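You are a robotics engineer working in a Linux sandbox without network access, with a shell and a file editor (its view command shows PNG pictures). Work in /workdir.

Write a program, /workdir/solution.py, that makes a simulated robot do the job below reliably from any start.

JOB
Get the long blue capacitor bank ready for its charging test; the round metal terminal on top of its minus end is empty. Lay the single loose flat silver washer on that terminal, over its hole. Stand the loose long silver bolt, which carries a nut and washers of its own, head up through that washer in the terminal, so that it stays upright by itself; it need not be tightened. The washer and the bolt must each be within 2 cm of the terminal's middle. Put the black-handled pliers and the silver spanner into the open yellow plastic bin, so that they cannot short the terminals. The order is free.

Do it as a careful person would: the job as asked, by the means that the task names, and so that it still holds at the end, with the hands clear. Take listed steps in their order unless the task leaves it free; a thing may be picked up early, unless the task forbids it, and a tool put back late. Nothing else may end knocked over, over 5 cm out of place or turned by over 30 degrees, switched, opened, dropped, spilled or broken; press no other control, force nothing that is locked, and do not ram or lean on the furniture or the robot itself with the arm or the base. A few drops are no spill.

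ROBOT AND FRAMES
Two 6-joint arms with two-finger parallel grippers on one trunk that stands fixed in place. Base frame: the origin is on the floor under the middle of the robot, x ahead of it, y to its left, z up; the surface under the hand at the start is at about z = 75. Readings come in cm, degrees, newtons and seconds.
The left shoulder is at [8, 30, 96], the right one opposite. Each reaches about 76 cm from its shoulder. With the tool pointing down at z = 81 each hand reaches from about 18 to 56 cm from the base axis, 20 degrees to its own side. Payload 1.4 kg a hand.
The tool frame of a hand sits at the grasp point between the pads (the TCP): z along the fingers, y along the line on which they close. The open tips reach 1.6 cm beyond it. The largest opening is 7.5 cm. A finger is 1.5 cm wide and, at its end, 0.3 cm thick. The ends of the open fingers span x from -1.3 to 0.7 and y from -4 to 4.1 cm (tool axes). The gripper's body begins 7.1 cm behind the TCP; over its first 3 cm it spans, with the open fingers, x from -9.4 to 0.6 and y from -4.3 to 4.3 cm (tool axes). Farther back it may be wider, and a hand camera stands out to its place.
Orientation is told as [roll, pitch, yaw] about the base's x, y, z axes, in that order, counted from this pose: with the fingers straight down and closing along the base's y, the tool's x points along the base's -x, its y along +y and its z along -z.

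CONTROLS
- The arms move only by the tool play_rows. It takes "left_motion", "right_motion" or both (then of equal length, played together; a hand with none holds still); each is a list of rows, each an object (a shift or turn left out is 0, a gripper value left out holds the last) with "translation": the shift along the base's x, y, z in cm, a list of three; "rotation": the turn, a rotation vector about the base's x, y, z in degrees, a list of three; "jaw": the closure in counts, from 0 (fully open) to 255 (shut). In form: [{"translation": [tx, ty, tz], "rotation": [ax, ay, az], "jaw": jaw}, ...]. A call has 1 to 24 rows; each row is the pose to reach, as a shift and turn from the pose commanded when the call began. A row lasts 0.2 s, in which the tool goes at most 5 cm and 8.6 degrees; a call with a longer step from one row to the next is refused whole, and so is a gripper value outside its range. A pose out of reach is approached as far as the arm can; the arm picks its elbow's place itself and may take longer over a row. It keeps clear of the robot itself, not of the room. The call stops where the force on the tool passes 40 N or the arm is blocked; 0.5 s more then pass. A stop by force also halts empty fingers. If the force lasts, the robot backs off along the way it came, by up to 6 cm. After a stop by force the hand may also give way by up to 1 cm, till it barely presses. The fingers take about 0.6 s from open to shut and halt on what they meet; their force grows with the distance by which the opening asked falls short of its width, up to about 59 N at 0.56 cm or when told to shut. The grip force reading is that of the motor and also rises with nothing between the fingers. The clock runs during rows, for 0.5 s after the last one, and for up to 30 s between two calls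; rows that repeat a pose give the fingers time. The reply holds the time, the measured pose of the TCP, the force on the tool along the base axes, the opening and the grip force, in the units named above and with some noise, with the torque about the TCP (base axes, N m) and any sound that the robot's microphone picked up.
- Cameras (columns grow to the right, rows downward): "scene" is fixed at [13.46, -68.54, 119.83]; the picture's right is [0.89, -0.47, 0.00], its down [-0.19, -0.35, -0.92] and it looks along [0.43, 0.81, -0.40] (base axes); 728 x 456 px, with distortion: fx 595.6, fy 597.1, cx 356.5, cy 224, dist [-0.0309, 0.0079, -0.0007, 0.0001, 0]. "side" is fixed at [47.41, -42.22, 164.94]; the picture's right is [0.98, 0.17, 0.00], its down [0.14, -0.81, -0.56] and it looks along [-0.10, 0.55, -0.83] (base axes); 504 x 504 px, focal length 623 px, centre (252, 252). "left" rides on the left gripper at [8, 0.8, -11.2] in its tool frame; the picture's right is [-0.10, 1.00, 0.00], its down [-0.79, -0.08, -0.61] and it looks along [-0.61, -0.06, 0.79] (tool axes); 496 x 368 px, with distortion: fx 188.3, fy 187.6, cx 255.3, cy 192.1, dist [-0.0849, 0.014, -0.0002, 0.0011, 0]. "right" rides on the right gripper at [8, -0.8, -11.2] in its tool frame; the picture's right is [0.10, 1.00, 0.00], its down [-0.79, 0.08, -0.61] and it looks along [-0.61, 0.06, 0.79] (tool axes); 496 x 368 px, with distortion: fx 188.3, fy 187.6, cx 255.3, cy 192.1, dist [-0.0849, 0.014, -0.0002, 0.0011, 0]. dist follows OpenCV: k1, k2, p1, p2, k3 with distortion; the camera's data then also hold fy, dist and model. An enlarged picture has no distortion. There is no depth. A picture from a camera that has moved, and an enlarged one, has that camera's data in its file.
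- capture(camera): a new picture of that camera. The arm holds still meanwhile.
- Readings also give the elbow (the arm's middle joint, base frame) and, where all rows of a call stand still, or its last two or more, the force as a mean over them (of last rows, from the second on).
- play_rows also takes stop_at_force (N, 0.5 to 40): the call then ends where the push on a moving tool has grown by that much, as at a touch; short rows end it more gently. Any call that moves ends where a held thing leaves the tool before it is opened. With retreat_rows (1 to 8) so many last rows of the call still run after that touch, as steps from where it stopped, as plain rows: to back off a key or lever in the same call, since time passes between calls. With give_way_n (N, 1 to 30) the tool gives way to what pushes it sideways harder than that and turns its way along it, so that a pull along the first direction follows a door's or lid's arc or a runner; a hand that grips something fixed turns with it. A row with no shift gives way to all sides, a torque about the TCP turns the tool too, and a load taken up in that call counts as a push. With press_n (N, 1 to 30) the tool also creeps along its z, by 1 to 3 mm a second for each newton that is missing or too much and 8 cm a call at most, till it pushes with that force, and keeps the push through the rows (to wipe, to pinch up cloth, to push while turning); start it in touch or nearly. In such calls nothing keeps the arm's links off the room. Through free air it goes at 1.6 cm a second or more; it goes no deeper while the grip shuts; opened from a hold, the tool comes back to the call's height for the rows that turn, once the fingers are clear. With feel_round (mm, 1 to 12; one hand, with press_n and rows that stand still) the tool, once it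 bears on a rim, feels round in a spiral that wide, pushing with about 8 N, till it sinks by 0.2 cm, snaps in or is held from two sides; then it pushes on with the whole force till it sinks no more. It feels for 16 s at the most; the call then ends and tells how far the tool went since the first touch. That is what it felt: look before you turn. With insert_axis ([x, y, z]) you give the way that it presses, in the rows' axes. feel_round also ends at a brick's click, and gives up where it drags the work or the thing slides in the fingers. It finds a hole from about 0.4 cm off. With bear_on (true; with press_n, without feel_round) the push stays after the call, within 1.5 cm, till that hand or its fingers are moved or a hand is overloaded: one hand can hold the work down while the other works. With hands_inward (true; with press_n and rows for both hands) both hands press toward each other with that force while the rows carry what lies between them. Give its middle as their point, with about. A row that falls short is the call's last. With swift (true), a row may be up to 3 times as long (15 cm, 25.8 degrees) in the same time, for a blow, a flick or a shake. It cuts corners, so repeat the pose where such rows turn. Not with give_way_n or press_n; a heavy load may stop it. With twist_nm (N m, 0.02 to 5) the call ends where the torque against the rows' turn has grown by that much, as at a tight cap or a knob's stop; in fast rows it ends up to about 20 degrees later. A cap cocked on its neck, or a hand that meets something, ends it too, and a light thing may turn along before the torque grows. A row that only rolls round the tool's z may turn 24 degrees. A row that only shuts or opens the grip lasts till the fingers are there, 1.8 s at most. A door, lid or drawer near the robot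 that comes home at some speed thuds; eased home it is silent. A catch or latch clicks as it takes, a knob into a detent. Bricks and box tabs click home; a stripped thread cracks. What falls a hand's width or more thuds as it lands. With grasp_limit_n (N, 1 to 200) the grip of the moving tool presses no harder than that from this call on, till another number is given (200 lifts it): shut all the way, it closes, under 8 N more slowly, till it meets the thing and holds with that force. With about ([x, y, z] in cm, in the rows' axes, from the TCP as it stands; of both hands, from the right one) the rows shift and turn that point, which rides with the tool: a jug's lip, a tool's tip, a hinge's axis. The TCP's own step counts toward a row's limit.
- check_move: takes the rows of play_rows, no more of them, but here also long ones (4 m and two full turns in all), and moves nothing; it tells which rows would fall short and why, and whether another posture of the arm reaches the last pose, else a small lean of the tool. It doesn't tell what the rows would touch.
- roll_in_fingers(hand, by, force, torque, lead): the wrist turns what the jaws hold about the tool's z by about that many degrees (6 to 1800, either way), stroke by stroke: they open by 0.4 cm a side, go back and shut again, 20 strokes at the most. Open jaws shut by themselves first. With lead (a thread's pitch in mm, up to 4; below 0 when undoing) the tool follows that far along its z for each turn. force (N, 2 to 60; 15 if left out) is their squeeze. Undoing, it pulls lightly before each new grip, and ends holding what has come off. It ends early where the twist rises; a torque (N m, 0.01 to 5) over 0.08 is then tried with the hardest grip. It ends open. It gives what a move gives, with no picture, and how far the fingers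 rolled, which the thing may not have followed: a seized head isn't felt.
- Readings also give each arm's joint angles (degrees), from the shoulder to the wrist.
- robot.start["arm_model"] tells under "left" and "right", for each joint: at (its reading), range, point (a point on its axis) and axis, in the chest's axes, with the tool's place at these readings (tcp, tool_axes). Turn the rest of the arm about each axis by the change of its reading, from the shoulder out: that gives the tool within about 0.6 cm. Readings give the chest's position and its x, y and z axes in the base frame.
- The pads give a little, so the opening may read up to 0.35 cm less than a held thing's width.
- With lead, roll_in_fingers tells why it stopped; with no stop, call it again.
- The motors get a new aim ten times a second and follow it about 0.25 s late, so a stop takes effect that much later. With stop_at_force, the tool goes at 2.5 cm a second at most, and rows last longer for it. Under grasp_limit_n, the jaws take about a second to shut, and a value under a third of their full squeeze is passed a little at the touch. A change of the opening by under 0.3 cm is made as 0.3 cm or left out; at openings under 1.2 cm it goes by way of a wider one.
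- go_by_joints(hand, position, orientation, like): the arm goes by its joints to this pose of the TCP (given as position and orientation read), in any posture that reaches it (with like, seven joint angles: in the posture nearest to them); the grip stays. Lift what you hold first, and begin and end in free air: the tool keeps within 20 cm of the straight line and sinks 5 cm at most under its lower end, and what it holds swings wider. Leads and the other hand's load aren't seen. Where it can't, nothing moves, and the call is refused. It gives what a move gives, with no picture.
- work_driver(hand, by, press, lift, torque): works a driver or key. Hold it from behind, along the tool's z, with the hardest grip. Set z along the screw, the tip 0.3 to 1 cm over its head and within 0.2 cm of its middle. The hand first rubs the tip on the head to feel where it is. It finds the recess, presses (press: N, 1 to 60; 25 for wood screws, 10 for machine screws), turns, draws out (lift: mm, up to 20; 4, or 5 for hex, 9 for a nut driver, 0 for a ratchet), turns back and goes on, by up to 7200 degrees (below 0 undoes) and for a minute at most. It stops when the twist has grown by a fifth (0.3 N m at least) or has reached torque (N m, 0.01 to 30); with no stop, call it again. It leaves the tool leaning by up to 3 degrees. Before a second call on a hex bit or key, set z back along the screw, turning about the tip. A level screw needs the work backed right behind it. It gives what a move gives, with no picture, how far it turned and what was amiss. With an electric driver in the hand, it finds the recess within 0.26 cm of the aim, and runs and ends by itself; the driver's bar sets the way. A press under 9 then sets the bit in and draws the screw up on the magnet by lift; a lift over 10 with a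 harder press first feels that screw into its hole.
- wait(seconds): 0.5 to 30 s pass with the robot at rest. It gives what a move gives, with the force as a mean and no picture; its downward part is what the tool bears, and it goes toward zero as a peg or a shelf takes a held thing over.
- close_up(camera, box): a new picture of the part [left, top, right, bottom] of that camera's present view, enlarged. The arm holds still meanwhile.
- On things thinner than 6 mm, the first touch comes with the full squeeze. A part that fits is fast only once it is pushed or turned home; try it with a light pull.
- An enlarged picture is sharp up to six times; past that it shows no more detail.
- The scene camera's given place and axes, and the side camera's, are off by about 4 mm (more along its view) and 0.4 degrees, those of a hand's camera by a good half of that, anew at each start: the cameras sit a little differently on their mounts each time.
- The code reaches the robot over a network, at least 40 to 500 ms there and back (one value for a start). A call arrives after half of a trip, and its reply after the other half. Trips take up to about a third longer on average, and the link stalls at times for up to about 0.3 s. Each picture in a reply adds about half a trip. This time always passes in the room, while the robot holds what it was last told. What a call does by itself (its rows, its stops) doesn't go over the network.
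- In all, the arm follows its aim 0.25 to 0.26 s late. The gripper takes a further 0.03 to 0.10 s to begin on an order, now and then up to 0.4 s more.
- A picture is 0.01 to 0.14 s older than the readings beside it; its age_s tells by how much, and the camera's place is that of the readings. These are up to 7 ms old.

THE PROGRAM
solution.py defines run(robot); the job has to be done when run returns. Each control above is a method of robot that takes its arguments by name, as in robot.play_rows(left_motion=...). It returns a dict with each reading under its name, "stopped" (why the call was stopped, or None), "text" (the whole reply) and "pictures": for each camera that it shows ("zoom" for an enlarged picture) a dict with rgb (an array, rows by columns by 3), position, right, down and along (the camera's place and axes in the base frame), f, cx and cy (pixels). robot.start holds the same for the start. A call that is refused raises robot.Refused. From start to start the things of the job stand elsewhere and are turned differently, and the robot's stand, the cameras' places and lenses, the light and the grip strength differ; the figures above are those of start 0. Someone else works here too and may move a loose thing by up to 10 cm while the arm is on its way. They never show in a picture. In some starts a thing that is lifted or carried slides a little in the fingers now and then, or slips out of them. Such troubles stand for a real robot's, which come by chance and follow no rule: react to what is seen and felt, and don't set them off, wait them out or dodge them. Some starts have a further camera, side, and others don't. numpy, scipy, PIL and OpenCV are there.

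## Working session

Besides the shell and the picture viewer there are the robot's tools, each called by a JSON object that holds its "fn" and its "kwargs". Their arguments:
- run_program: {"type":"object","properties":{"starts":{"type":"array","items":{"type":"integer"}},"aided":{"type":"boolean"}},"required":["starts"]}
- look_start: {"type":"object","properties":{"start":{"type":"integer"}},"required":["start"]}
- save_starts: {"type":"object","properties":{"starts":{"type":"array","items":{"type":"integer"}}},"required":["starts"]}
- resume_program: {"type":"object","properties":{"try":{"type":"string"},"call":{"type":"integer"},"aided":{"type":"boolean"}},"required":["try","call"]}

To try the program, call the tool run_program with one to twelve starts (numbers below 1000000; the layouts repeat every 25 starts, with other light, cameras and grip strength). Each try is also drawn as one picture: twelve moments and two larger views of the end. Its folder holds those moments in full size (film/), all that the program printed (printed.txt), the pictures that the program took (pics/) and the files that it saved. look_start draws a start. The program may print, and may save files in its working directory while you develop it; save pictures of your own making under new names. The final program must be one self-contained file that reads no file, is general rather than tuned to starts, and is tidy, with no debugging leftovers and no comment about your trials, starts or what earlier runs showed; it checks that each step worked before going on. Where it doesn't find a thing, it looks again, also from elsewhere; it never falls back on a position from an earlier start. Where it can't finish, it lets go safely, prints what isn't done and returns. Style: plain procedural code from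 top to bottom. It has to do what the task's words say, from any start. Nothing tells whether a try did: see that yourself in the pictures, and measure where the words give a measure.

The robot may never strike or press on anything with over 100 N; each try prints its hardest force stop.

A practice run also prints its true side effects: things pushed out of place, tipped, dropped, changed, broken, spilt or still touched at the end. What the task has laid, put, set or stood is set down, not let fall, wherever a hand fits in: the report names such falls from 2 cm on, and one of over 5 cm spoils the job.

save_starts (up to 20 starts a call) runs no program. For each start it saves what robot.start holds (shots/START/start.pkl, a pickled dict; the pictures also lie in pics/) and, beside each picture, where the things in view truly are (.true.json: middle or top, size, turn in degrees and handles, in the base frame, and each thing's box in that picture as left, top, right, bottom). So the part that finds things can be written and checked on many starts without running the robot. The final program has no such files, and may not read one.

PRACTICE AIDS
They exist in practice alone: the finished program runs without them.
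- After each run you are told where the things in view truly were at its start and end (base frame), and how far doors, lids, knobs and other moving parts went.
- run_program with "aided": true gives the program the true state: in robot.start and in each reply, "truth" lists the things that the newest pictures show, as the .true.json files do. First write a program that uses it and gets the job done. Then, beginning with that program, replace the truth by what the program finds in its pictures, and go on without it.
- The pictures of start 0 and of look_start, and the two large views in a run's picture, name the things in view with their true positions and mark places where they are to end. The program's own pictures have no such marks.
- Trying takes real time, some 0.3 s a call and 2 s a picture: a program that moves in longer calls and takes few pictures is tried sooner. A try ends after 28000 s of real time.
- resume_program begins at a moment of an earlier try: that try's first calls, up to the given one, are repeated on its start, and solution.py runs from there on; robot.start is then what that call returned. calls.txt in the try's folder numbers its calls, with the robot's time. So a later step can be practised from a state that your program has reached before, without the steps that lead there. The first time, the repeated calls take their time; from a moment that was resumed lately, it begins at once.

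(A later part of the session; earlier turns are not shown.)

```bash
cd /workdir && cat src/g_plan.py src/h_room.py src/i_see.py
```

```text
# ---------------------------------------------------------------- room to move

def spaced(*corners):
    """Points along a line through some corners, less than a centimetre apart."""
    return polyline(corners, np.int32(np.linalg.norm(np.diff(corners, axis=0), axis=1) / 0.9) + 1)


def rectangle(back, front, half_width, z):
    return spaced(*[(x, y * half_width, z) for x, y in ((back, -1), (front, -1), (front, 1), (back, 1), (back, -1))])


def hand_points(width):
    """Points on the edges of the gripper and its camera, all but the fingertips."""
    z, back, thick = FINGER[1:].T
    finger = spaced(*stacked(back, width / 2 + thick, z), *stacked(TIP[0], width / 2 + thick, z)[::-1])
    upright = spaced((-9.4, 4.3, -6.5), (-9.4, 4.3, -9.3), (-9.4, 3.0, -12.4), (-7.3, 3.0, -15.0))
    camera = [spaced((7.2, y, -12.5), (8.7, y, -11.0), (10.2, y, -12.5)) for y in (-1.9, 0.0, 1.9)]
    return np.vstack([*mirrored(finger, upright), rectangle(-9.4, 0.6, 4.3, -6.5), rectangle(-9.4, 0.6, 4.3, -9.3)[::2],
                      spaced((-1.4, 0, -12.7), (8.0, 0, -12.7)), *camera])


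def obstacles(room, without=None):
    """Boxes, as a pose with the low and the high corner, round the robot's body and the tall things on the bench."""
    boxes = [(values_pose(thing.values), *box) for thing in (room.body, room.bank, room.bin, room.bolt)
             if thing is not without and thing.values is not None for box in thing.solids]
    return [(invert(pose), np.add(low, high) / 2, np.subtract(high, low) / 2) for pose, low, high in boxes]


def clearance(points, boxes):
    """The least distance from the points to the boxes; negative where one is inside."""
    gaps = []
    for back, middle, half in boxes:
        beyond = np.abs(points @ back[1].T + (back[0] - middle)) - half
        gaps.append(np.sqrt((np.maximum(beyond, 0) ** 2).sum(-1).min(-1)) + np.minimum(beyond.max(-1).min(-1), 0))
    return np.min(gaps, axis=0)


def tightness(hand, pose, points, boxes):
    """About 1 where the points pass an obstacle by 1 cm or a joint is 4 degrees from its limit; less is better."""
    gaps = stacked(clearance(placed(pose, points), boxes), reach_margin(hand, pose) / 4)
    wrist = (rough_joints(hand, pose)[..., 4:] - hand.zeros[4:]) / [60, 200]
    return np.exp((1 - np.maximum(gaps, -2)) / 0.4).sum(-1) + (wrist ** 2).sum(-1)


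def choose(cost, ranges):
    """The values with the least cost, by several random searches side by side, and that cost.

    Each range is: lowest, highest, preferred value, and the departure from it that costs 1.
    """
    random = np.random.default_rng(0)
    low, high, preferred, slack = np.array(ranges, float).T
    count = 4 * np.count_nonzero(high > low)
    trials = random.uniform(low, high, (count, 60, len(low)))
    for spread in np.geomspace(0.25, 0.01, count // 2 + 4):
        costs = cost(np.vstack(trials).T).reshape(count, -1) + (((trials - preferred) / slack) ** 2).sum(2)
        best = trials[np.arange(count), costs.argmin(1)]
        steps = random.normal(size=(count, 16, len(low))) * (random.random((count, 16, len(low))) < 0.5)
        trials = np.clip(best[:, None] + spread * (high - low) * steps, low, high)
        trials[:, 0] = best
    values = best[costs.min(1).argmin()]
    return values, cost(values[:, None])[0]


def vantage(hand, room, spots, swing=0.0):
    """A pose high up from which the hand's camera has a free view of some spots. It points at the first."""
    def pose(values):
        rotation = attitude(bearing(spot - hand.pivots[0]) + values[0], values[1])
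        along = rotation[..., 2]
        return spot + along * (max(CRUISE, spot[2] + 9) - spot[2]) / along[..., 2:], rotation

    def cost(values):
        lens = compose(pose(values), hand.camera)[0]
        hidden = [clearance(np.linspace(point + 0.5 * UP, lens, 40, axis=1)[:, 3:], boxes) < 0.6 for point in spots]
        return tightness(hand, pose(values), hand_points(FULL_OPENING), boxes) + 4 * np.mean(hidden, axis=0)

    spot, boxes = spots[0], obstacles(room)
    values, tight = choose(cost, [(-100, 100, swing, 40), (-15, 50, 0, 30)])
    if tight > 9:
        raise NoWay(f"the {hand.name} hand cannot look there")
    return pose(values)


def grip_pose(thing, values):
    """The tool's pose in a thing's frame, for a shift along the thing, a yaw, a pitch, a roll and a skew."""
    shift, yaw, pitch, roll, skew = values
    yaw = np.round(yaw / thing.symmetry) * thing.symmetry + skew
    behind = thing.behind * swung(yaw)[..., 0]
    return by_tip(stacked(shift, 0, thing.grip_height) - behind, attitude(yaw, pitch, roll))


def rest_pose(thing, values):
    """A thing's pose on its target, for the place of its middle, the gap under it, a yaw, a pitch and a roll."""
    x, y, gap, yaw, pitch, roll = values
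    lengthwise = np.round(yaw / 180) * 180
    rotation = swung(lengthwise + (yaw - lengthwise) * thing.slant / 90, pitch, roll)
    middle = rotation @ thing.middle
    position = stacked(x - middle[..., 0], y - middle[..., 1],
                       thing.target.floor + gap - (rotation[..., 2, :] @ thing.hull.T).min(-1))
    return compose(values_pose(thing.target.values), (position, rotation))


def rest_tightness(hand, room, thing, grip, values):
    """How tight it is where a thing is set down and on the way there, and how far it has left to sink."""
    rest, boxes = rest_pose(thing, values), obstacles(room, thing)
    pose = compose(rest, grip)
    points, load = hand_points(thing.opening), placed(invert(grip), thing.hull)
    points = np.concatenate([np.broadcast_to(points, load.shape[:-2] + points.shape), load], axis=-2)
    sink = (placed(rest, [thing.middle]) - placed(rest_pose(thing, np.array(thing.rests)[:, 2]), [thing.middle]))[..., 0, 2]
    later = turned(pose, rest[0], -thing.stroke) if thing.stroke else raised(hand, pose, 9)
    return ((sink / 1.3) ** 4 + tightness(hand, pose, points, boxes)
            + 0.3 * sum(tightness(hand, other, points, boxes) for other in (raised(hand, pose, 4), later)))


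def plan_grip(hand, room, thing):
    """The grip with which there is room both to take a thing and to set it down.

    Also gives its skew: the fingers turn the thing by that much as they shut.
    """
    def cost(values):
        pose = compose(values_pose(thing.values), grip_pose(thing, values[:5]))
        return (tightness(hand, pose, points, obstacles(room, thing))
                + rest_tightness(hand, room, thing, grip_pose(thing, (*values[:4], 0)), values[5:]))

    points = np.vstack([hand_points(thing.opening), spaced(hand.camera[0], TIP)[:-3]])
    values, tight = choose(cost, thing.grips + thing.rests)
    if tight > 10:
        raise NoWay(f"there is no room to take the {thing.name}")
    return grip_pose(thing, values[:5]), values[4]


def plan_rest(hand, room, thing):
    """The tool's pose for setting the held thing down."""
    values, tight = choose(lambda values: rest_tightness(hand, room, thing, thing.grip, values), thing.rests)
    if tight > 12:
        raise NoWay(f"there is no room to set the {thing.name} down")
    return compose(rest_pose(thing, values), thing.grip)


# ---------------------------------------------------------------- what is known of the things

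def make_thing(name, outline, hull, **known):
    """The hull is a set of points round the thing, in its own frame."""
    low, high = hull.min(0), hull.max(0)
    usual = dict(middle=(low + high) / 2, height=-low[2], radius=np.linalg.norm(high - low) / 2 + 1.0,
                 values=None, grip=None, taken_from=None, lean=(0, 0), slant=90, stroke=0)
    return SimpleNamespace(name=name, outline=outline, hull=hull, **(usual | known))


def block_points(back, front, half_width, low, high):
    return np.vstack([rectangle(back, front, half_width, z) for z in (low, high)])


def make_room():
    """Grips and rests are the ranges that choose() may use; see grip_pose() and rest_pose()."""
    fixed, any_yaw, upright = (0, 0, 0, 1), (-210, 210, 0, 9999), ((0, 0, 0, 1),) * 2
    room = SimpleNamespace(views=[])
    room.body = SimpleNamespace(values=np.zeros(7), solids=[
        ((0, -45, 0), (18.5, 45, 84)), ((0, -38, 84), (17, -22, 102)), ((0, 22, 84), (17, 38, 102))])
    room.bank = SimpleNamespace(values=None, solids=[((-18.7, -3.1, 0), (18.7, 3.1, 13.4)), ((-18.3, -1.5, 0), (-15.3, 1.5, 19))])
    room.bin = make_thing(
        "bin", bin_outline, block_points(-11.5, 11.5, 7.2, 0, 12.3), clear=0.3, twist=3, floor=0.3,
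        solids=[((-11.6, -7.3, 0), (-10.1, 7.3, 12.3)),
                ((11.1, -7.3, 0), (11.6, 7.3, 6.9)), ((-11.6, 6.8, 0), (11.6, 7.3, 12.3)), ((-11.6, -7.3, 0), (11.6, -6.8, 12.3)),
                ((11.1, 5.9, 0), (11.6, 7.3, 12.3)), ((11.1, -7.3, 0), (11.6, -5.9, 12.3))])
    room.terminal = make_thing(
        "terminal", terminal_outline, block_points(-1.1, 1.1, 1.1, -0.8, 0), clear=0.4, twist=0,
        floor=0.0)
    room.spanner = make_thing(
        "spanner", spanner_outline, block_points(-8.7, 8.7, 1.5, -0.4, 0.4), clear=0.32, twist=6,
        headings=range(0, 360, 4), target=room.bin, symmetry=180, grip_height=0.05, behind=0.0, flat=True, tolerance=(0.2, 0.2),
        slant=25, opening=3.2, width=(0.8, 1.8), force=200,
        grips=[(-4, 4, 0, 3), any_yaw, (0, 38, 8, 30), (-8, 8, 0, 6), (-10, 10, 0, 10)],
        rests=[(-2, 2, 0, 5), (-4.5, 4.5, 3.5, 3), (0, 1, 0, 0.5), any_yaw, (-9, 9, 0, 5), (-14, 14, 0, 20)])
    room.pliers = make_thing(
        "pliers", pliers_outline, np.vstack([block_points(-11.5, -4, 3.2, -0.6, 0.6), block_points(-4, 5, 1.3, -0.5, 0.5)]),
        clear=0.32, twist=6,
        headings=range(0, 360, 4), target=room.bin, symmetry=180, grip_height=-0.15, behind=0.0, flat=True, tolerance=(0.2, 0.2),
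        slant=25, opening=4.0, width=(1.8, 3.2), force=200,
        grips=[(-1.6, -1.6, -1.6, 1), any_yaw, (0, 38, 8, 30), (-8, 8, 0, 8), (-14, 14, 0, 14)],
        rests=[(-2, 2, 0, 5), (-2.5, 2.5, -1.5, 3), (0, 1.6, 0, 1.5), any_yaw, (-12, 12, 0, 9), (-8, 8, 0, 8)])
    room.washer = make_thing(
        "washer", washer_outline, block_points(-1.2, 1.2, 1.2, -WASHER_HEIGHT, 0), clear=0.36, twist=0, lean=(0, 0.12),
        headings=[0], target=room.terminal, symmetry=1, grip_height=0.2, behind=0.14, flat=True, tolerance=(0.06, 0.12),
        opening=3.3, width=(2.1, 2.6), force=12,
        grips=[fixed, any_yaw, (10, 38, 10, 15), fixed, fixed], rests=[*upright, fixed, any_yaw, *upright])
    room.bolt = make_thing(
        "bolt", bolt_outline, block_points(-1.35, 1.35, 1.35, 0, 6.8), clear=0.38, twist=0, lean=(0.03, 0.03),
        headings=[0], target=room.terminal, symmetry=1, grip_height=5.1, behind=0.4, flat=False, tolerance=(0.06, 0.12),
        stroke=60, turned=0, opening=3.2, width=(1.3, 2.1), force=200, solids=[((-1.35, -1.35, 0), (1.35, 1.35, 6.8))],
        grips=[fixed, any_yaw, (10, 35, 10, 15), fixed, fixed], rests=[*upright, fixed, any_yaw, *upright])
    room.clear_spot = SimpleNamespace(values=None, floor=0.0)
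    spot, by_shank = [(2, 8, 5.5, 2), (-3, 2, 0, 2), fixed], [(-0.6, 2.65, -0.6, 1.5), any_yaw, (0, 45, 20, 30), (-8, 8, 0, 8), (-14, 14, 0, 14)]
    room.fallen_bolt = make_thing(
        "fallen bolt", fallen_bolt_outline, block_points(-3.4, 3.4, 1.36, -1.12, 1.6), clear=0.28, twist=12,
        headings=range(0, 360, 6), target=room.clear_spot, symmetry=180, grip_height=-0.3, behind=0.0, flat=True, tolerance=(0.15, 0.2),
        opening=4.0, width=(0.4, 2.9), force=200,
        moves=[([(-2.3, -2.3, -2.3, 1), fixed, (38, 45, 45, 5), fixed, fixed], [*spot, any_yaw, (-95.2, -95.2, -95.2, 1), fixed]),
               (by_shank, [*spot, (-180, 180, 15, 60), *upright])])
    return room
# ---------------------------------------------------------------- finding things

def middle_of(thing, values):
    return placed(values_pose(values), [thing.middle])[0]


def outline_ends(thing, values):
    """A thing's middle, and the points that lie farthest from it along its heading."""
    reach = (thing.hull[:, 0].max() - thing.middle[0]) * np.array([[0, 0, 0], [-1, 0, 0], [1, 0, 0]])
    return placed(values_pose(values), thing.middle + reach)


def spread(thing, slack, tilt=0.0):
    """How far each of a thing's values may be off, when its place may be off by the slack."""
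    return [slack, slack, min(slack, 0.3), tilt, tilt, slack * thing.twist, 3.0 * (thing.outline is pliers_outline)]


def lookalikes(thing, values):
    """The values, and others with which the thing has much the same outline."""
    if thing.outline is spanner_outline:
        return [np.r_[values[:6], face] for face in (0, 1)]
    if thing.outline is fallen_bolt_outline:
        return [np.r_[values[:5], values[5] + flip, 0] for flip in (0, 180)]
    return [values]


def fit_thing(views, thing, values, slack):
    """Fits a thing near a place. Gives its values and the share of its outline that shows."""
    doubts = spread(thing, slack, thing.lean[int(values[2] > BENCH + 3)])
    fits = [fit_outline(views, thing.outline, start, doubts) for start in lookalikes(thing, values)]
    return max(fits, key=lambda fit: fit[1])


def measure(hand, thing, values, slack, doubt=1.0):
    """Takes a close picture and fits a thing there. Gives its values, or None if too little of it shows."""
    view = look(hand, middle_of(thing, values), thing.radius + 2 * slack)
    found, share = fit_thing([view], thing, values, slack)
    return found if share > thing.clear * doubt and abs(found[2] - values[2]) < 1.2 else None


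def follow(hand, thing, slack, doubt=None):
    """Measures a thing again, near where it was."""
    values = measure(hand, thing, thing.values, slack, doubt or 0.55 + 0.7 * slack)
    if values is None:
        raise Failed(f"the {thing.name} cannot be seen in the expected place")
    thing.values = values


def look_round(hand, room, forms, spot):
    """Looks at the surroundings of a spot from two sides, and gives the likeliest places there of a thing's forms."""
    views = []
    for swing in (-30, 30):
        with suppress(NoWay):
            travel(hand, vantage(hand, room, spot[None] + forms[0].height * UP, swing))
            views.append(look(hand, spot, 13 + forms[0].radius))
    places = [(fit_thing(views, form, values, 0.4)[1] / form.clear * 0.95 ** rank, form, values)
              for form in forms for rank, values in enumerate(search(views, form, spot[2], spot))]
    return [place[1:] for place in sorted(places, key=lambda place: -place[0])[:2]]


def guesses(hand, room, forms):
    """Where a thing may be, and in which form, the likeliest first. When they run out, the hand looks round for more."""
    thing, mouth = forms[0], room.terminal.values[:3]
    known = [(form, form.values) for form in forms if form.values is not None]
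    yield from known
    if thing.taken_from is None:
        yield from ((thing, values) for values in search(room.views, thing, BENCH)[:2])
    elif thing.target is room.terminal:
        yield thing, np.r_[mouth + thing.height * UP, 0, 0, 0, 0]
    hint = (known[0][1] if known else mouth)[:2]
    yield from look_round(hand, room, forms, np.r_[hint, BENCH])
    if thing.target is room.terminal:
        yield from look_round(hand, room, [thing], mouth - 0.45 * UP)
    spots = [np.array([x, y, BENCH]) for x in (34, 52) for y in range(-32, 49, 16) if y * hand.side > -20]
    for spot in sorted(spots, key=lambda spot: np.linalg.norm(spot[:2] - hint)):
        yield from look_round(hand, room, forms, spot)


def find(hand, room, *forms):
    """Makes sure where a thing is, with a close picture from above. Gives the form in which it was found."""
    for form, guess in guesses(hand, room, forms):
        with suppress(NoWay):
            travel(hand, vantage(hand, room, outline_ends(form, guess)))
            values = measure(hand, form, guess, 0.5, 1.1)
            if values is not None:
                for other in forms:
                    other.values = values if other is form else None
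                return form
    raise NoWay(f"the {hand.name} camera does not find the {forms[0].name}")


def find_terminal(hand, room, bank):
    """Looks at the bank's ends, the nearer one first, for the terminal that is empty."""
    ends = [np.r_[bank[:5], bank[5] + flip, 0] for flip in (0, 180)]
    tops = [placed(values_pose(end), [TERMINAL])[0] for end in ends]
    if room.terminal.values is not None and min(np.linalg.norm(tops - room.terminal.values[:3], axis=1)) < 2.5:
        return
    for end, top in sorted(zip(ends, tops), key=lambda pair: np.linalg.norm(pair[1])):
        room.bank.values = end
        for swing in (0, 40):
            travel(hand, vantage(hand, room, top[None], swing))
            room.terminal.values = measure(hand, room.terminal, np.r_[top, 0, 0, 0, 0], 0.7)
            if room.terminal.values is not None:
                end[:2] += room.terminal.values[:2] - top[:2]
                return
    raise Failed("no empty terminal is to be seen")


def find_hole(hand, room):
    """Measures the washer on the terminal, and the hole through it. Gives the level way from one to the other."""
    washer, terminal = room.washer, room.terminal
    view = look(hand, washer.values[:3], 2.8)
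    values, share = fit_outline([view], washer_outline, np.r_[washer.values[:3], 0, 0, 0, 0], spread(washer, 0.4))
    top = values[:3]
    expected = np.r_[(top + terminal.values[:3])[:2] / 2, top[2] - WASHER_HEIGHT]
    mouth, hole_share = fit_outline([view], hole_outline, expected, [0.2, 0.2, 0], lambda view: washer_window(top, view))
    if share < 0.3 or hole_share < 0.12 or np.linalg.norm((mouth - terminal.values[:3])[:2]) > 0.7:
        raise Failed("the terminal's hole is not to be seen through the washer")
    washer.values, terminal.values[:3] = values, mouth
    return mouth - top + WASHER_HEIGHT * UP


def map_room(hands, room):
    """Looks over the bench with both hands, and places the bank and the bin by their colours."""
    for hand in hands:
        park(hand)
    views = [view for hand in hands for view in survey(hand, 2 * (room.bank.values is not None))]
    if min(calibrate(hands, views)) < 100:
        raise Failed("the pictures are too poor to measure with")
    (bank_score, bank), (bin_score, box) = footprint(views, blue, (37.4, 6.2, 13.6)), footprint(views, yellow, (23, 14.5, 12.3))
    if bank_score < 0.15 or bin_score < 0.3:
        raise Failed("the bank or the bin is not to be seen")
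    nearest = sorted(views, key=lambda view: np.linalg.norm(view.position - box[:3]))[:8]
    fits = [fit_outline(nearest, bin_outline, np.r_[box[:5], box[5] + flip, 0], spread(room.bin, 1.0)) for flip in (0, 180)]
    room.bin.values = max(fits, key=lambda fit: fit[1])[0]
    if room.bolt.values is None and room.fallen_bolt.values is None:
        room.bolt.values = search(views, room.bolt, BENCH)[0]
    hand = min(hands, key=lambda hand: np.linalg.norm(hand.pivots[0] - bank[:3]))
    find_terminal(hand, room, bank)
    park(hand)
    room.views = views
```

```bash
cd /workdir && cat src/j_steps.py src/z_run.py; cat mk.sh; cat dev/dbg.py dev/h.py dev/g1.py
```

```text
# ---------------------------------------------------------------- taking and letting go

def check_grip(hand, thing):
    """Makes sure that a thing is in the fingers, and measures how it sits there."""
    come_to_rest(hand)
    if not thing.width[0] < opening(hand) < thing.width[1]:
        raise Slipped(f"the {thing.name} missed the fingers or slipped out")
    tool = tool_pose(hand)
    thing.values = pose_values(compose(tool, invert(thing.grip)), thing.values[6])
    view = look(hand, middle_of(thing, thing.values), 1.2 * thing.radius)
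    fits = [fit_outline([view], thing.outline, thing.values, spread(thing, slack * thing.radius, tilt))
            for slack, tilt in ((0.06, 0.04), (0.15, 0.12))]
    values, share = fits[int(fits[1][1] > fits[0][1] + 0.04)]
    if share < 0.65 * thing.clear:
        raise Slipped(f"the {thing.name} shifted in the fingers")
    if thing.outline is fallen_bolt_outline:                # seen end-on, it shows no more than its heading
        values[:5] = thing.values[:5]
    thing.values, thing.grip = values, compose(invert(values_pose(values)), tool)


def grasp(hand, room, thing):
    """Shuts the fingers on a thing that has been found. Flat things are taken with the tips pressed on the bench."""
    thing.grip, skew = plan_grip(hand, room, thing)
    set_jaw(hand, thing.opening)
    travel(hand, raised(hand, compose(values_pose(thing.values), thing.grip), 5))
    for slack, rise, tries in ((0.4, 1.8, 2), (0.15, 0, 6), (0.1, 0, 6)):
        follow(hand, thing, slack)
        pose = compose(values_pose(thing.values), thing.grip)
        settle(hand, lifted(pose, rise), tries=tries, tolerance=thing.tolerance)
    pressed = thing.flat and thing.values[2] < BENCH + 3
    if thing.flat:
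        pose = lifted(pose, -thing.height - thing.grip_height - 0.1)
        move(hand, pose, step=0.15)
    set_jaw(hand, thing.width[1] + 0.2, 5)
    if pressed:
        bear_down(hand, 7)
    set_jaw(hand, 0, 5)
    set_jaw(hand, 0, thing.force)
    thing.taken_at, thing.taken_from = pose, thing.values.copy()
    thing.values[5] += 0.7 * skew
    thing.grip = compose(invert(values_pose(thing.values)), tool_pose(hand))
    check_grip(hand, thing)


def lift(hand, thing):
    hand.load = thing
    move(hand, *climb(hand, thing.taken_at, thing.taken_at[0][2] + 3)[1:], step=0.7)
    check_grip(hand, thing)


def carry(hand, pose):
    """Takes a load to a pose, no higher than it must go to pass over the bank."""
    travel(hand, pose, BENCH + TERMINAL[2] + 5.5 + hand.load.height + hand.load.grip_height, step=2.5)


def hover(hand, room, thing, rise):
    """Holds a thing above its target, and a little beyond it, so that the camera sees both."""
    position, rotation = plan_rest(hand, room, thing)
    beyond = 1.5 * heading(bearing(-rotation[:, 0]))
    carry(hand, raised(hand, (position + beyond, rotation), rise))
    check_grip(hand, thing)


def set_down(hand, thing, pose, gap, press):
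    """Sets the held thing down from a gap above. Gives what was left of the way sideways."""
    left = settle(hand, lifted(pose, gap), invert(thing.grip)[0])
    move(hand, lifted(pose, -press), step=0.2)
    return left * [1, 1, 0]


def let_go(hand):
    """Opens the fingers a little and takes the hand straight up."""
    set_jaw(hand, min(opening(hand) + 1.6, FULL_OPENING))
    hand.load = None
    pose = tool_pose(hand)
    path = climb(hand, pose, max(CRUISE, pose[0][2] + 3))
    move(hand, *path[1:3], step=1.0)
    move(hand, *path[3:])


def put_back(hand, thing):
    """Sets the held thing down as it was found, however it now sits in the fingers."""
    place = values_pose(thing.taken_from)
    if np.linalg.norm(tool_pose(hand)[0] - thing.taken_at[0]) > 5:
        carry(hand, raised(hand, compose(place, thing.grip), 3))
    for rise in (1.0, 0.0, -0.35):
        with suppress(Slipped):
            check_grip(hand, thing)
        settle(hand, lifted(compose(place, thing.grip), rise), invert(thing.grip)[0], tries=2)
    thing.values = thing.taken_from


def withdraw(hand):
    """After a failure: puts back what the hand still holds, and gets the hand out of the way."""
    thing = hand.load
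    if thing and opening(hand) > 0.4:
        with suppress(Failed):
            put_back(hand, thing)
    elif thing:
        below = compose(tool_pose(hand), invert(thing.grip))[0][:2]
        thing.values = np.r_[below, BENCH + thing.height, 0, 0, thing.values[5:]]
    for action in (let_go, park):
        with suppress(Failed):
            action(hand)


# ---------------------------------------------------------------- the steps of the job

def in_bin(room, tool):
    x, y, z = placed(invert(values_pose(room.bin.values)), [middle_of(tool, tool.values)])[0]
    return abs(x) < 8 and abs(y) < 6.5 and z < 5


def stow(hand, room, tool):
    find(hand, room, tool)
    if in_bin(room, tool):
        return
    grasp(hand, room, tool)
    lift(hand, tool)
    room.clear_spot.values = np.r_[middle_of(tool, tool.taken_from)[:2], BENCH, 0, 0, 0, 0]
    hover(hand, room, tool, 15)
    follow(hand, room.bin, 0.4)
    pose = plan_rest(hand, room, tool)
    path = climb(hand, pose, pose[0][2] + 14)[::-1]
    settle(hand, path[0], tolerance=(0.25, 0.5), tries=2)
    move(hand, *path[1:], lifted(pose, -0.3), step=1.0)
    tool.values = pose_values(compose(tool_pose(hand), invert(tool.grip)), tool.values[6])
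    tool.values[2:5] = room.bin.values[2] + room.bin.floor + tool.height, 0, 0
    let_go(hand)
    travel(hand, vantage(hand, room, outline_ends(tool, tool.values)))
    follow(hand, tool, 0.5, 0.6)
    if not in_bin(room, tool):
        raise Failed(f"the {tool.name} is not in the bin")


def off_terminal(room, thing):
    """How far a thing's foot is from the mouth of the terminal's hole: sideways and upward."""
    offset = thing.values[:3] - thing.height * UP - room.terminal.values[:3]
    return np.hypot(*offset[:2]), offset[2]


def well_between_pads(washer):
    x, _, z = invert(washer.grip)[0] - TIP
    return -0.7 < x < 0.2 and z < -0.02


def lay_washer(hand, room, washer):
    find(hand, room, washer)
    with suppress(Failed):
        if off_terminal(room, washer)[0] < 0.7 and np.linalg.norm(find_hole(hand, room)) < 0.2:
            return
    for _ in range(3):
        grasp(hand, room, washer)
        if well_between_pads(washer):
            break
    lift(hand, washer)
    hover(hand, room, washer, 2.4)
    follow(hand, room.terminal, 0.4)
    pose, above, way, left = plan_rest(hand, room, washer), aimed_pose(hand), 0, 0
    for _ in range(4):
        pose = pose[0] + way - left, pose[1]
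        left = set_down(hand, washer, pose, 0.6, 0.3)
        washer.values[:3] = compose(tool_pose(hand), invert(washer.grip))[0]
        way = find_hole(hand, room)
        if np.linalg.norm(way) < 0.1:
            break
    hand.load = None
    set_jaw(hand, washer.opening + 0.6)
    move(hand, lifted(pose, 1.5), above, step=0.7)
    if np.linalg.norm(find_hole(hand, room)) > 0.3:
        raise Failed("the washer is not over the hole")


def stroke(hand, bolt, pose, centre):
    """Presses lightly on the held bolt and turns it clockwise."""
    pressed = [lifted(turned(pose, centre, -angle), -0.5) for angle in range(0, bolt.stroke + 1, 15)]
    move(hand, *pressed, turned(pose, centre, -bolt.stroke), step=2.0)


def thread_holds(hand, bolt):
    """Turns the held bolt where it stands. A light pull then tells whether its thread has caught."""
    hand.load = None
    stroke(hand, bolt, tool_pose(hand), bolt.values[:3])
    before = tool_pose(hand)
    move(hand, raised(hand, before, 1.8), step=1.1)
    if tool_pose(hand)[0][2] - before[0][2] > 0.5:
        hand.load = bolt
        return False
    move(hand, before, step=1.1)
    check_grip(hand, bolt)
    return True


def start_thread(hand, room, bolt, aside):
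    """Sets the held bolt through the washer, with its aim put aside by so much, and tells whether it has caught."""
    hover(hand, room, bolt, 2.4)
    if np.linalg.norm(find_hole(hand, room)) > 0.35:
        raise Failed("the washer has moved off the hole")
    position, rotation = plan_rest(hand, room, bolt)
    set_down(hand, bolt, (position + rotation[:, :2] @ aside, rotation), WASHER_HEIGHT + 0.3, 0.1)
    check_grip(hand, bolt)
    return off_terminal(room, bolt)[0] < 0.45 and np.hypot(*bolt.values[3:5]) < 0.08 and thread_holds(hand, bolt)


def screw_in(hand, bolt):
    """Turns the bolt on by a turn and a half, stroke by stroke."""
    centre = bolt.values[:3]
    pose = turned(tool_pose(hand), centre, bolt.stroke)
    while bolt.turned < 540:
        set_jaw(hand, bolt.opening)
        move(hand, *(turned(pose, centre, -angle) for angle in range(bolt.stroke - 15, -1, -15)), step=2.0)
        settle(hand, pose, tolerance=(0.12, 0.15), tries=3)
        if set_jaw(hand, 0, 25) < bolt.width[0]:
            raise Failed("the bolt's head is not in the fingers")
        stroke(hand, bolt, pose, centre)
        bolt.turned += bolt.stroke


def take_fallen_bolt(hand, room, fallen):
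    """Takes it for the best move that there is room for: to stand it, or else to lay it pointing more nearly ahead."""
    for fallen.grips, fallen.rests in fallen.moves:
        with suppress(NoWay):
            grasp(hand, room, fallen)
            return
    raise NoWay("there is no room to take the fallen bolt")


def raise_bolt(hand, room):
    """Brings the fallen bolt to the spot that the tools have left clear, upright if it can."""
    fallen = room.fallen_bolt
    if room.clear_spot.values is None:
        raise Failed("no clear spot is known for the fallen bolt")
    take_fallen_bolt(hand, room, fallen)
    lift(hand, fallen)
    pose = plan_rest(hand, room, fallen)
    travel(hand, raised(hand, pose, 3), step=2.5)
    set_down(hand, fallen, pose, 1.2, 0.0)
    place = compose(pose, invert(fallen.grip))
    if place[1][2, 2] > 0.5:
        fallen.values = pose_values(place, 0)
    else:
        fallen.values, room.bolt.values = None, pose_values(compose(place, LYING), 0)
    let_go(hand)


def find_upright(hand, room, bolt):
    """Finds the bolt, and stands it up on the bench if it has fallen over."""
    for _ in range(5):
        if find(hand, room, bolt, room.fallen_bolt) is bolt:
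            return
        raise_bolt(hand, room)
    raise Failed("the bolt does not stay upright on the bench")


def stand_bolt(hand, room, bolt):
    find_upright(hand, room, bolt)
    if bolt.taken_from is not None and off_terminal(room, bolt)[0] > 1:
        lay_washer(hand, room, room.washer)
        find(hand, room, bolt)
    grasp(hand, room, bolt)
    if off_terminal(room, bolt)[0] > 1 or not thread_holds(hand, bolt):
        lift(hand, bolt)
        bolt.turned = 0
        asides = [(0, 0), (0, 0), (0.2, 0), (-0.2, 0), (0, 0.2), (0, -0.2)]
        if not any(start_thread(hand, room, bolt, aside) for aside in asides):
            raise Failed("the bolt's thread does not catch")
    screw_in(hand, bolt)
    let_go(hand)
    follow(hand, bolt, 0.3)
    sideways, upward = off_terminal(room, bolt)
    if sideways > 1.2 or upward > 0.8 or np.hypot(*bolt.values[3:5]) > 0.1:
        raise Failed("the bolt does not stand in the terminal")


def persist(step, thing, hands, room):
    """Tries a step till it has worked, with the hand nearer to the target. If that finds no way, the other takes over."""
    handovers = 0
    for _ in range(8):
        try:
            if not room.views:
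                map_room(hands, room)
            nearer_first = sorted(hands, key=lambda hand: np.linalg.norm(hand.pivots[0] - thing.target.values[:3]))
            hand = nearer_first[handovers % 2]
            step(hand, room, thing)
            park(hand)
            return True
        except Failed as trouble:
            print(f"Setback with the {thing.name}: {trouble}.")
            for hand in hands:
                withdraw(hand)
            handovers += isinstance(trouble, NoWay)
            if handovers == 4:
                break
            if not isinstance(trouble, Slipped):
                room.views = []
    return False


def run(robot):
    hands, room = [make_hand(robot, name) for name in ("left", "right")], make_room()
    undone = []
    for tool in (room.spanner, room.pliers):
        if not persist(stow, tool, hands, room):
            undone.append(f"the {tool.name} into the bin")
    if not persist(lay_washer, room.washer, hands, room):
        undone += ["the washer onto the terminal", "the bolt into the terminal"]
    elif not persist(stand_bolt, room.bolt, hands, room):
        undone.append("the bolt into the terminal")
    print(f"Not done: {', '.join(undone)}." if undone else "The job is done.")
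#!/bin/bash
cd /workdir; cat src/[a-y]_*.py dev/dbg.py dev/h.py dev/$1.py > solution.py
import pickle,os
_print=print
def print(*a):
    with open('log.txt','a') as f:_print(*a,file=f)
    if a and str(a[0]).startswith(('FAILED','Not','Setback','The job')):_print(*a)
LOG=[];TAG=[''];CALLS=[0];FITS=[]
_look=look
def look(hand,target=None,radius=0.0,tag=None):
    v=_look(hand,target,radius);v.tag=tag or TAG[0];v.target=target;v.fits=[];v.call=CALLS[0];v.truth=TRUTH[0];LOG.append(v);return v
_fit=fit_outline
def fit_outline(views,outline,start,spread,*a):
    x,q=_fit(views,outline,start,spread,*a)
    for v in views:
        if hasattr(v,'fits'):v.fits.append((outline.__name__,x,q,project(v,outline(x,v).mean(1))))
    return x,q
TRUTH=[None];CAP=[1000]
class Counted:
    def __init__(s,r):s.r=r;s.start=r.start;s.Refused=r.Refused
    def __getattr__(s,k):
        f=getattr(s.r,k)
        def g(**a):
            CALLS[0]+=1
            if CALLS[0]>CAP[0]:raise RuntimeError('call cap')
            o=f(**a)
            if o.get('truth'):TRUTH[0]=o['truth']
            if o.get('stopped') or 'hear' in o.get('text','') :print('   call',CALLS[0],k,'stopped:',o.get('stopped'))
            return o
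        return g
def truth(robot,name):
    for t in (TRUTH[0] or [])+robot.start.get('truth',[]):
        if t['name']==name:return t
def bare(h):return SimpleNamespace(**{k:(getattr(x,'name',x) if k=='load' else x) for k,x in vars(h).items() if k not in('robot','reading')})
def save(robot,**extra):
    out=[]
    for v in LOG:
        d=dict(vars(v));h=d.pop('hand');d['hand']=bare(h) if h else None
        out.append(SimpleNamespace(**d))
    pickle.dump(dict(views=out,truth=robot.start.get('truth'),**extra),open('log.pkl','wb'))
def checkpoint(name,hands,**state):
    print('checkpoint',name,'call',CALLS[0]);pickle.dump(([bare(h) for h in hands],state,CALLS[0]),open(name+'.pkl','wb'))
def restore(robot,path):
    hands,state,CALLS[0]=pickle.load(open(path,'rb'))
    r=robot.wait(seconds=.5)
    for h in hands:h.robot=robot;h.reading=r
    return hands,state
np.set_printoptions(precision=2,suppress=True,linewidth=200)
def run(robot):
    robot=Counted(robot);ROBOT[0]=robot
    try:go(robot)
    finally:save(robot)
ROBOT=[None]
NAMES=dict(washer='washer',bolt='minus terminal bolt',pliers='pliers',spanner='spanner',bin='parts bin',**{'fallen bolt':'minus terminal bolt'},terminal='supercapacitor bank')
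_measure=measure
def measure(hand,thing,values,*a,**k):
    TAG[0]=thing.name;n=len(LOG);out=_measure(hand,thing,values,*a,**k);f=max(LOG[-1].fits,key=lambda f:f[2])
    t=truth(ROBOT[0],NAMES[thing.name])
    print(' ',CALLS[0],thing.name,'ok  ' if out is not None else 'MISS','%.2f'%f[2],f[1],'d',(f[1]-values)[[0,1,2,5]],'w',opening(hand),'tip',placed(tool_pose(hand),[TIP])[0],*((t['centre'],t['yaw'],t['tilt']) if t else()))
    TAG[0]='';return out
_choose=choose
def choose(cost,ranges):
    out=_choose(cost,ranges)
    if len(ranges)>2:print('  plan',np.round(out[0],1),'%.1f'%out[1])
    return out
_survey=survey
def survey(hand,rise):
    TAG[0]='survey';out=_survey(hand,rise);TAG[0]='';return out
_calibrate=calibrate
def calibrate(hands,views):
    out=_calibrate(hands,views);print('matches',out);return out
_settle=settle
def settle(hand,pose,*a,**k):
    n=CALLS[0];out=_settle(hand,pose,*a,**k);print('     settle',CALLS[0]-n,out);return out
def prepare(robot):
    hands=[make_hand(robot,n) for n in('left','right')]
    room=make_room();map_room(hands,room);print('bank',room.bank.values,'bin',room.bin.values)
    return hands,room
def ck(name,hands,room):
    r=SimpleNamespace(**vars(room));r.views=[SimpleNamespace(**{**vars(v),'hand':v.hand.name}) for v in room.views]
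    checkpoint(name,hands,views=r.views,things={k:(t.values,getattr(t,'grip',None)) for k,t in vars(room).items() if k not in('views','body')})
def rs(robot,path):
    hands,st=restore(robot,path);room=make_room()
    for k,(v,g) in st['things'].items():getattr(room,k).values=None if v is None else np.r_[v,0][:7];getattr(room,k).grip=g;getattr(room,k).taken_from=None if g is None else v.copy()
    for h in hands:h.load=h.load and getattr(room,h.load)
    for v in st['views']:v.hand=hands[v.hand=='right']
    room.views=st['views'];return hands,room
_find_hole=find_hole
def find_hole(hand,room):
    TAG[0]='seat';t=truth(ROBOT[0],'washer')
    try:return _find_hole(hand,room)
    finally:
        w,f=LOG[-1].fits[-2:];t=truth(ROBOT[0],'washer');print(' ',CALLS[0],'seat %.2f %.2f'%(w[2],f[2]),w[1][:3],(f[1]-w[1][:3])[:2],t and t['centre']);TAG[0]=''
_holds=thread_holds
def thread_holds(hand,bolt):
    T=ROOM[0].terminal.values[:3];r=tool_pose(hand)[1];F=np.c_[heading(bearing(r[:,0])),heading(bearing(r[:,1])),UP];a=(bolt.values[:3]-T)@F
    out=_holds(hand,bolt);print('HOLDS',out,a,(bolt.values[:3]-T)@F);return out
ROOM=[None];_room=make_room
def make_room():ROOM[0]=_room();return ROOM[0]
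_check=check_grip
def check_grip(hand,thing):
    TAG[0]=thing.name;n=len(LOG)
    try:_check(hand,thing)
    finally:
        t=truth(ROBOT[0],NAMES[thing.name]);TAG[0]=''
        print(' ',CALLS[0],thing.name,'held',*(['%.2f'%f[2] for f in LOG[-1].fits] if len(LOG)>n else []),thing.values,'w',opening(hand),'in',invert(thing.grip)[0],*((t['centre'],t['tilt']) if t else()))
_persist=persist
def persist(step,thing,hands,room):
    out=_persist(step,thing,hands,room);ck(thing.name,hands,room);return out
_map=map_room
def map_room(hands,room):
    _map(hands,room);print('bank',room.bank.values,'bin',room.bin.values)
    if not os.path.exists('mapped.pkl'):ck('mapped',hands,room)
def go(robot):
    hands, room = [make_hand(robot, name) for name in ("left", "right")], make_room()
    undone = []
    for tool in (room.spanner, room.pliers):
        if not persist(stow, tool, hands, room):
            undone.append(f"the {tool.name} into the bin")
    if not persist(lay_washer, room.washer, hands, room):
        undone += ["the washer onto the terminal", "the bolt into the terminal"]
    elif not persist(stand_bolt, room.bolt, hands, room):
        undone.append("the bolt into the terminal")
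    print(f"Not done: {', '.join(undone)}." if undone else "The job is done.")
def run(robot):
    robot=Counted(robot);ROBOT[0]=robot
    try:go(robot)
    finally:save(robot)
_well=well_between_pads
def well_between_pads(w):print('GRIP',invert(w.grip)[0]-TIP);return _well(w)
```

```bash
cd /workdir && cp -r src src_old5 && awk 'length>120 {print FILENAME":"FNR": "length}' src/*.py; which black pyflakes flake8 pylint ruff; python -c "import pyflakes" ; cat tools/sub.py
```

```text
src/c_cam.py:175: 122
src/d_fit.py:23: 122
src/d_fit.py:69: 121
src/e_things.py:59: 122
src/e_things.py:74: 127
src/f_find.py:37: 121
src/f_find.py:79: 122
src/g_plan.py:108: 124
src/h_room.py:21: 130
src/h_room.py:25: 130
src/h_room.py:32: 128
src/h_room.py:37: 124
src/h_room.py:39: 129
src/h_room.py:54: 145
src/h_room.py:57: 136
src/h_room.py:59: 130
src/i_see.py:62: 121
src/i_see.py:116: 121
src/i_see.py:130: 128
src/i_see.py:134: 124
src/j_steps.py:276: 122
def sub(p,*pairs):
    p='/workdir/'+p;s=open(p).read()
    for a,b in pairs:
        assert s.count(a)==1,(p,a,s.count(a))
        s=s.replace(a,b)
    open(p,'w').write(s)which: no black in (/usr/local/sbin:/usr/local/bin:/usr/sbin:/usr/bin:/sbin:/bin)
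which: no pyflakes in (/usr/local/sbin:/usr/local/bin:/usr/sbin:/usr/bin:/sbin:/bin)
which: no flake8 in (/usr/local/sbin:/usr/local/bin:/usr/sbin:/usr/bin:/sbin:/bin)
which: no pylint in (/usr/local/sbin:/usr/local/bin:/usr/sbin:/usr/bin:/sbin:/bin)
which: no ruff in (/usr/local/sbin:/usr/local/bin:/usr/sbin:/usr/bin:/sbin:/bin)
Traceback (most recent call last):
  File "<string>", line 1, in <module>
    import pyflakes
ModuleNotFoundError: No module named 'pyflakes'
```

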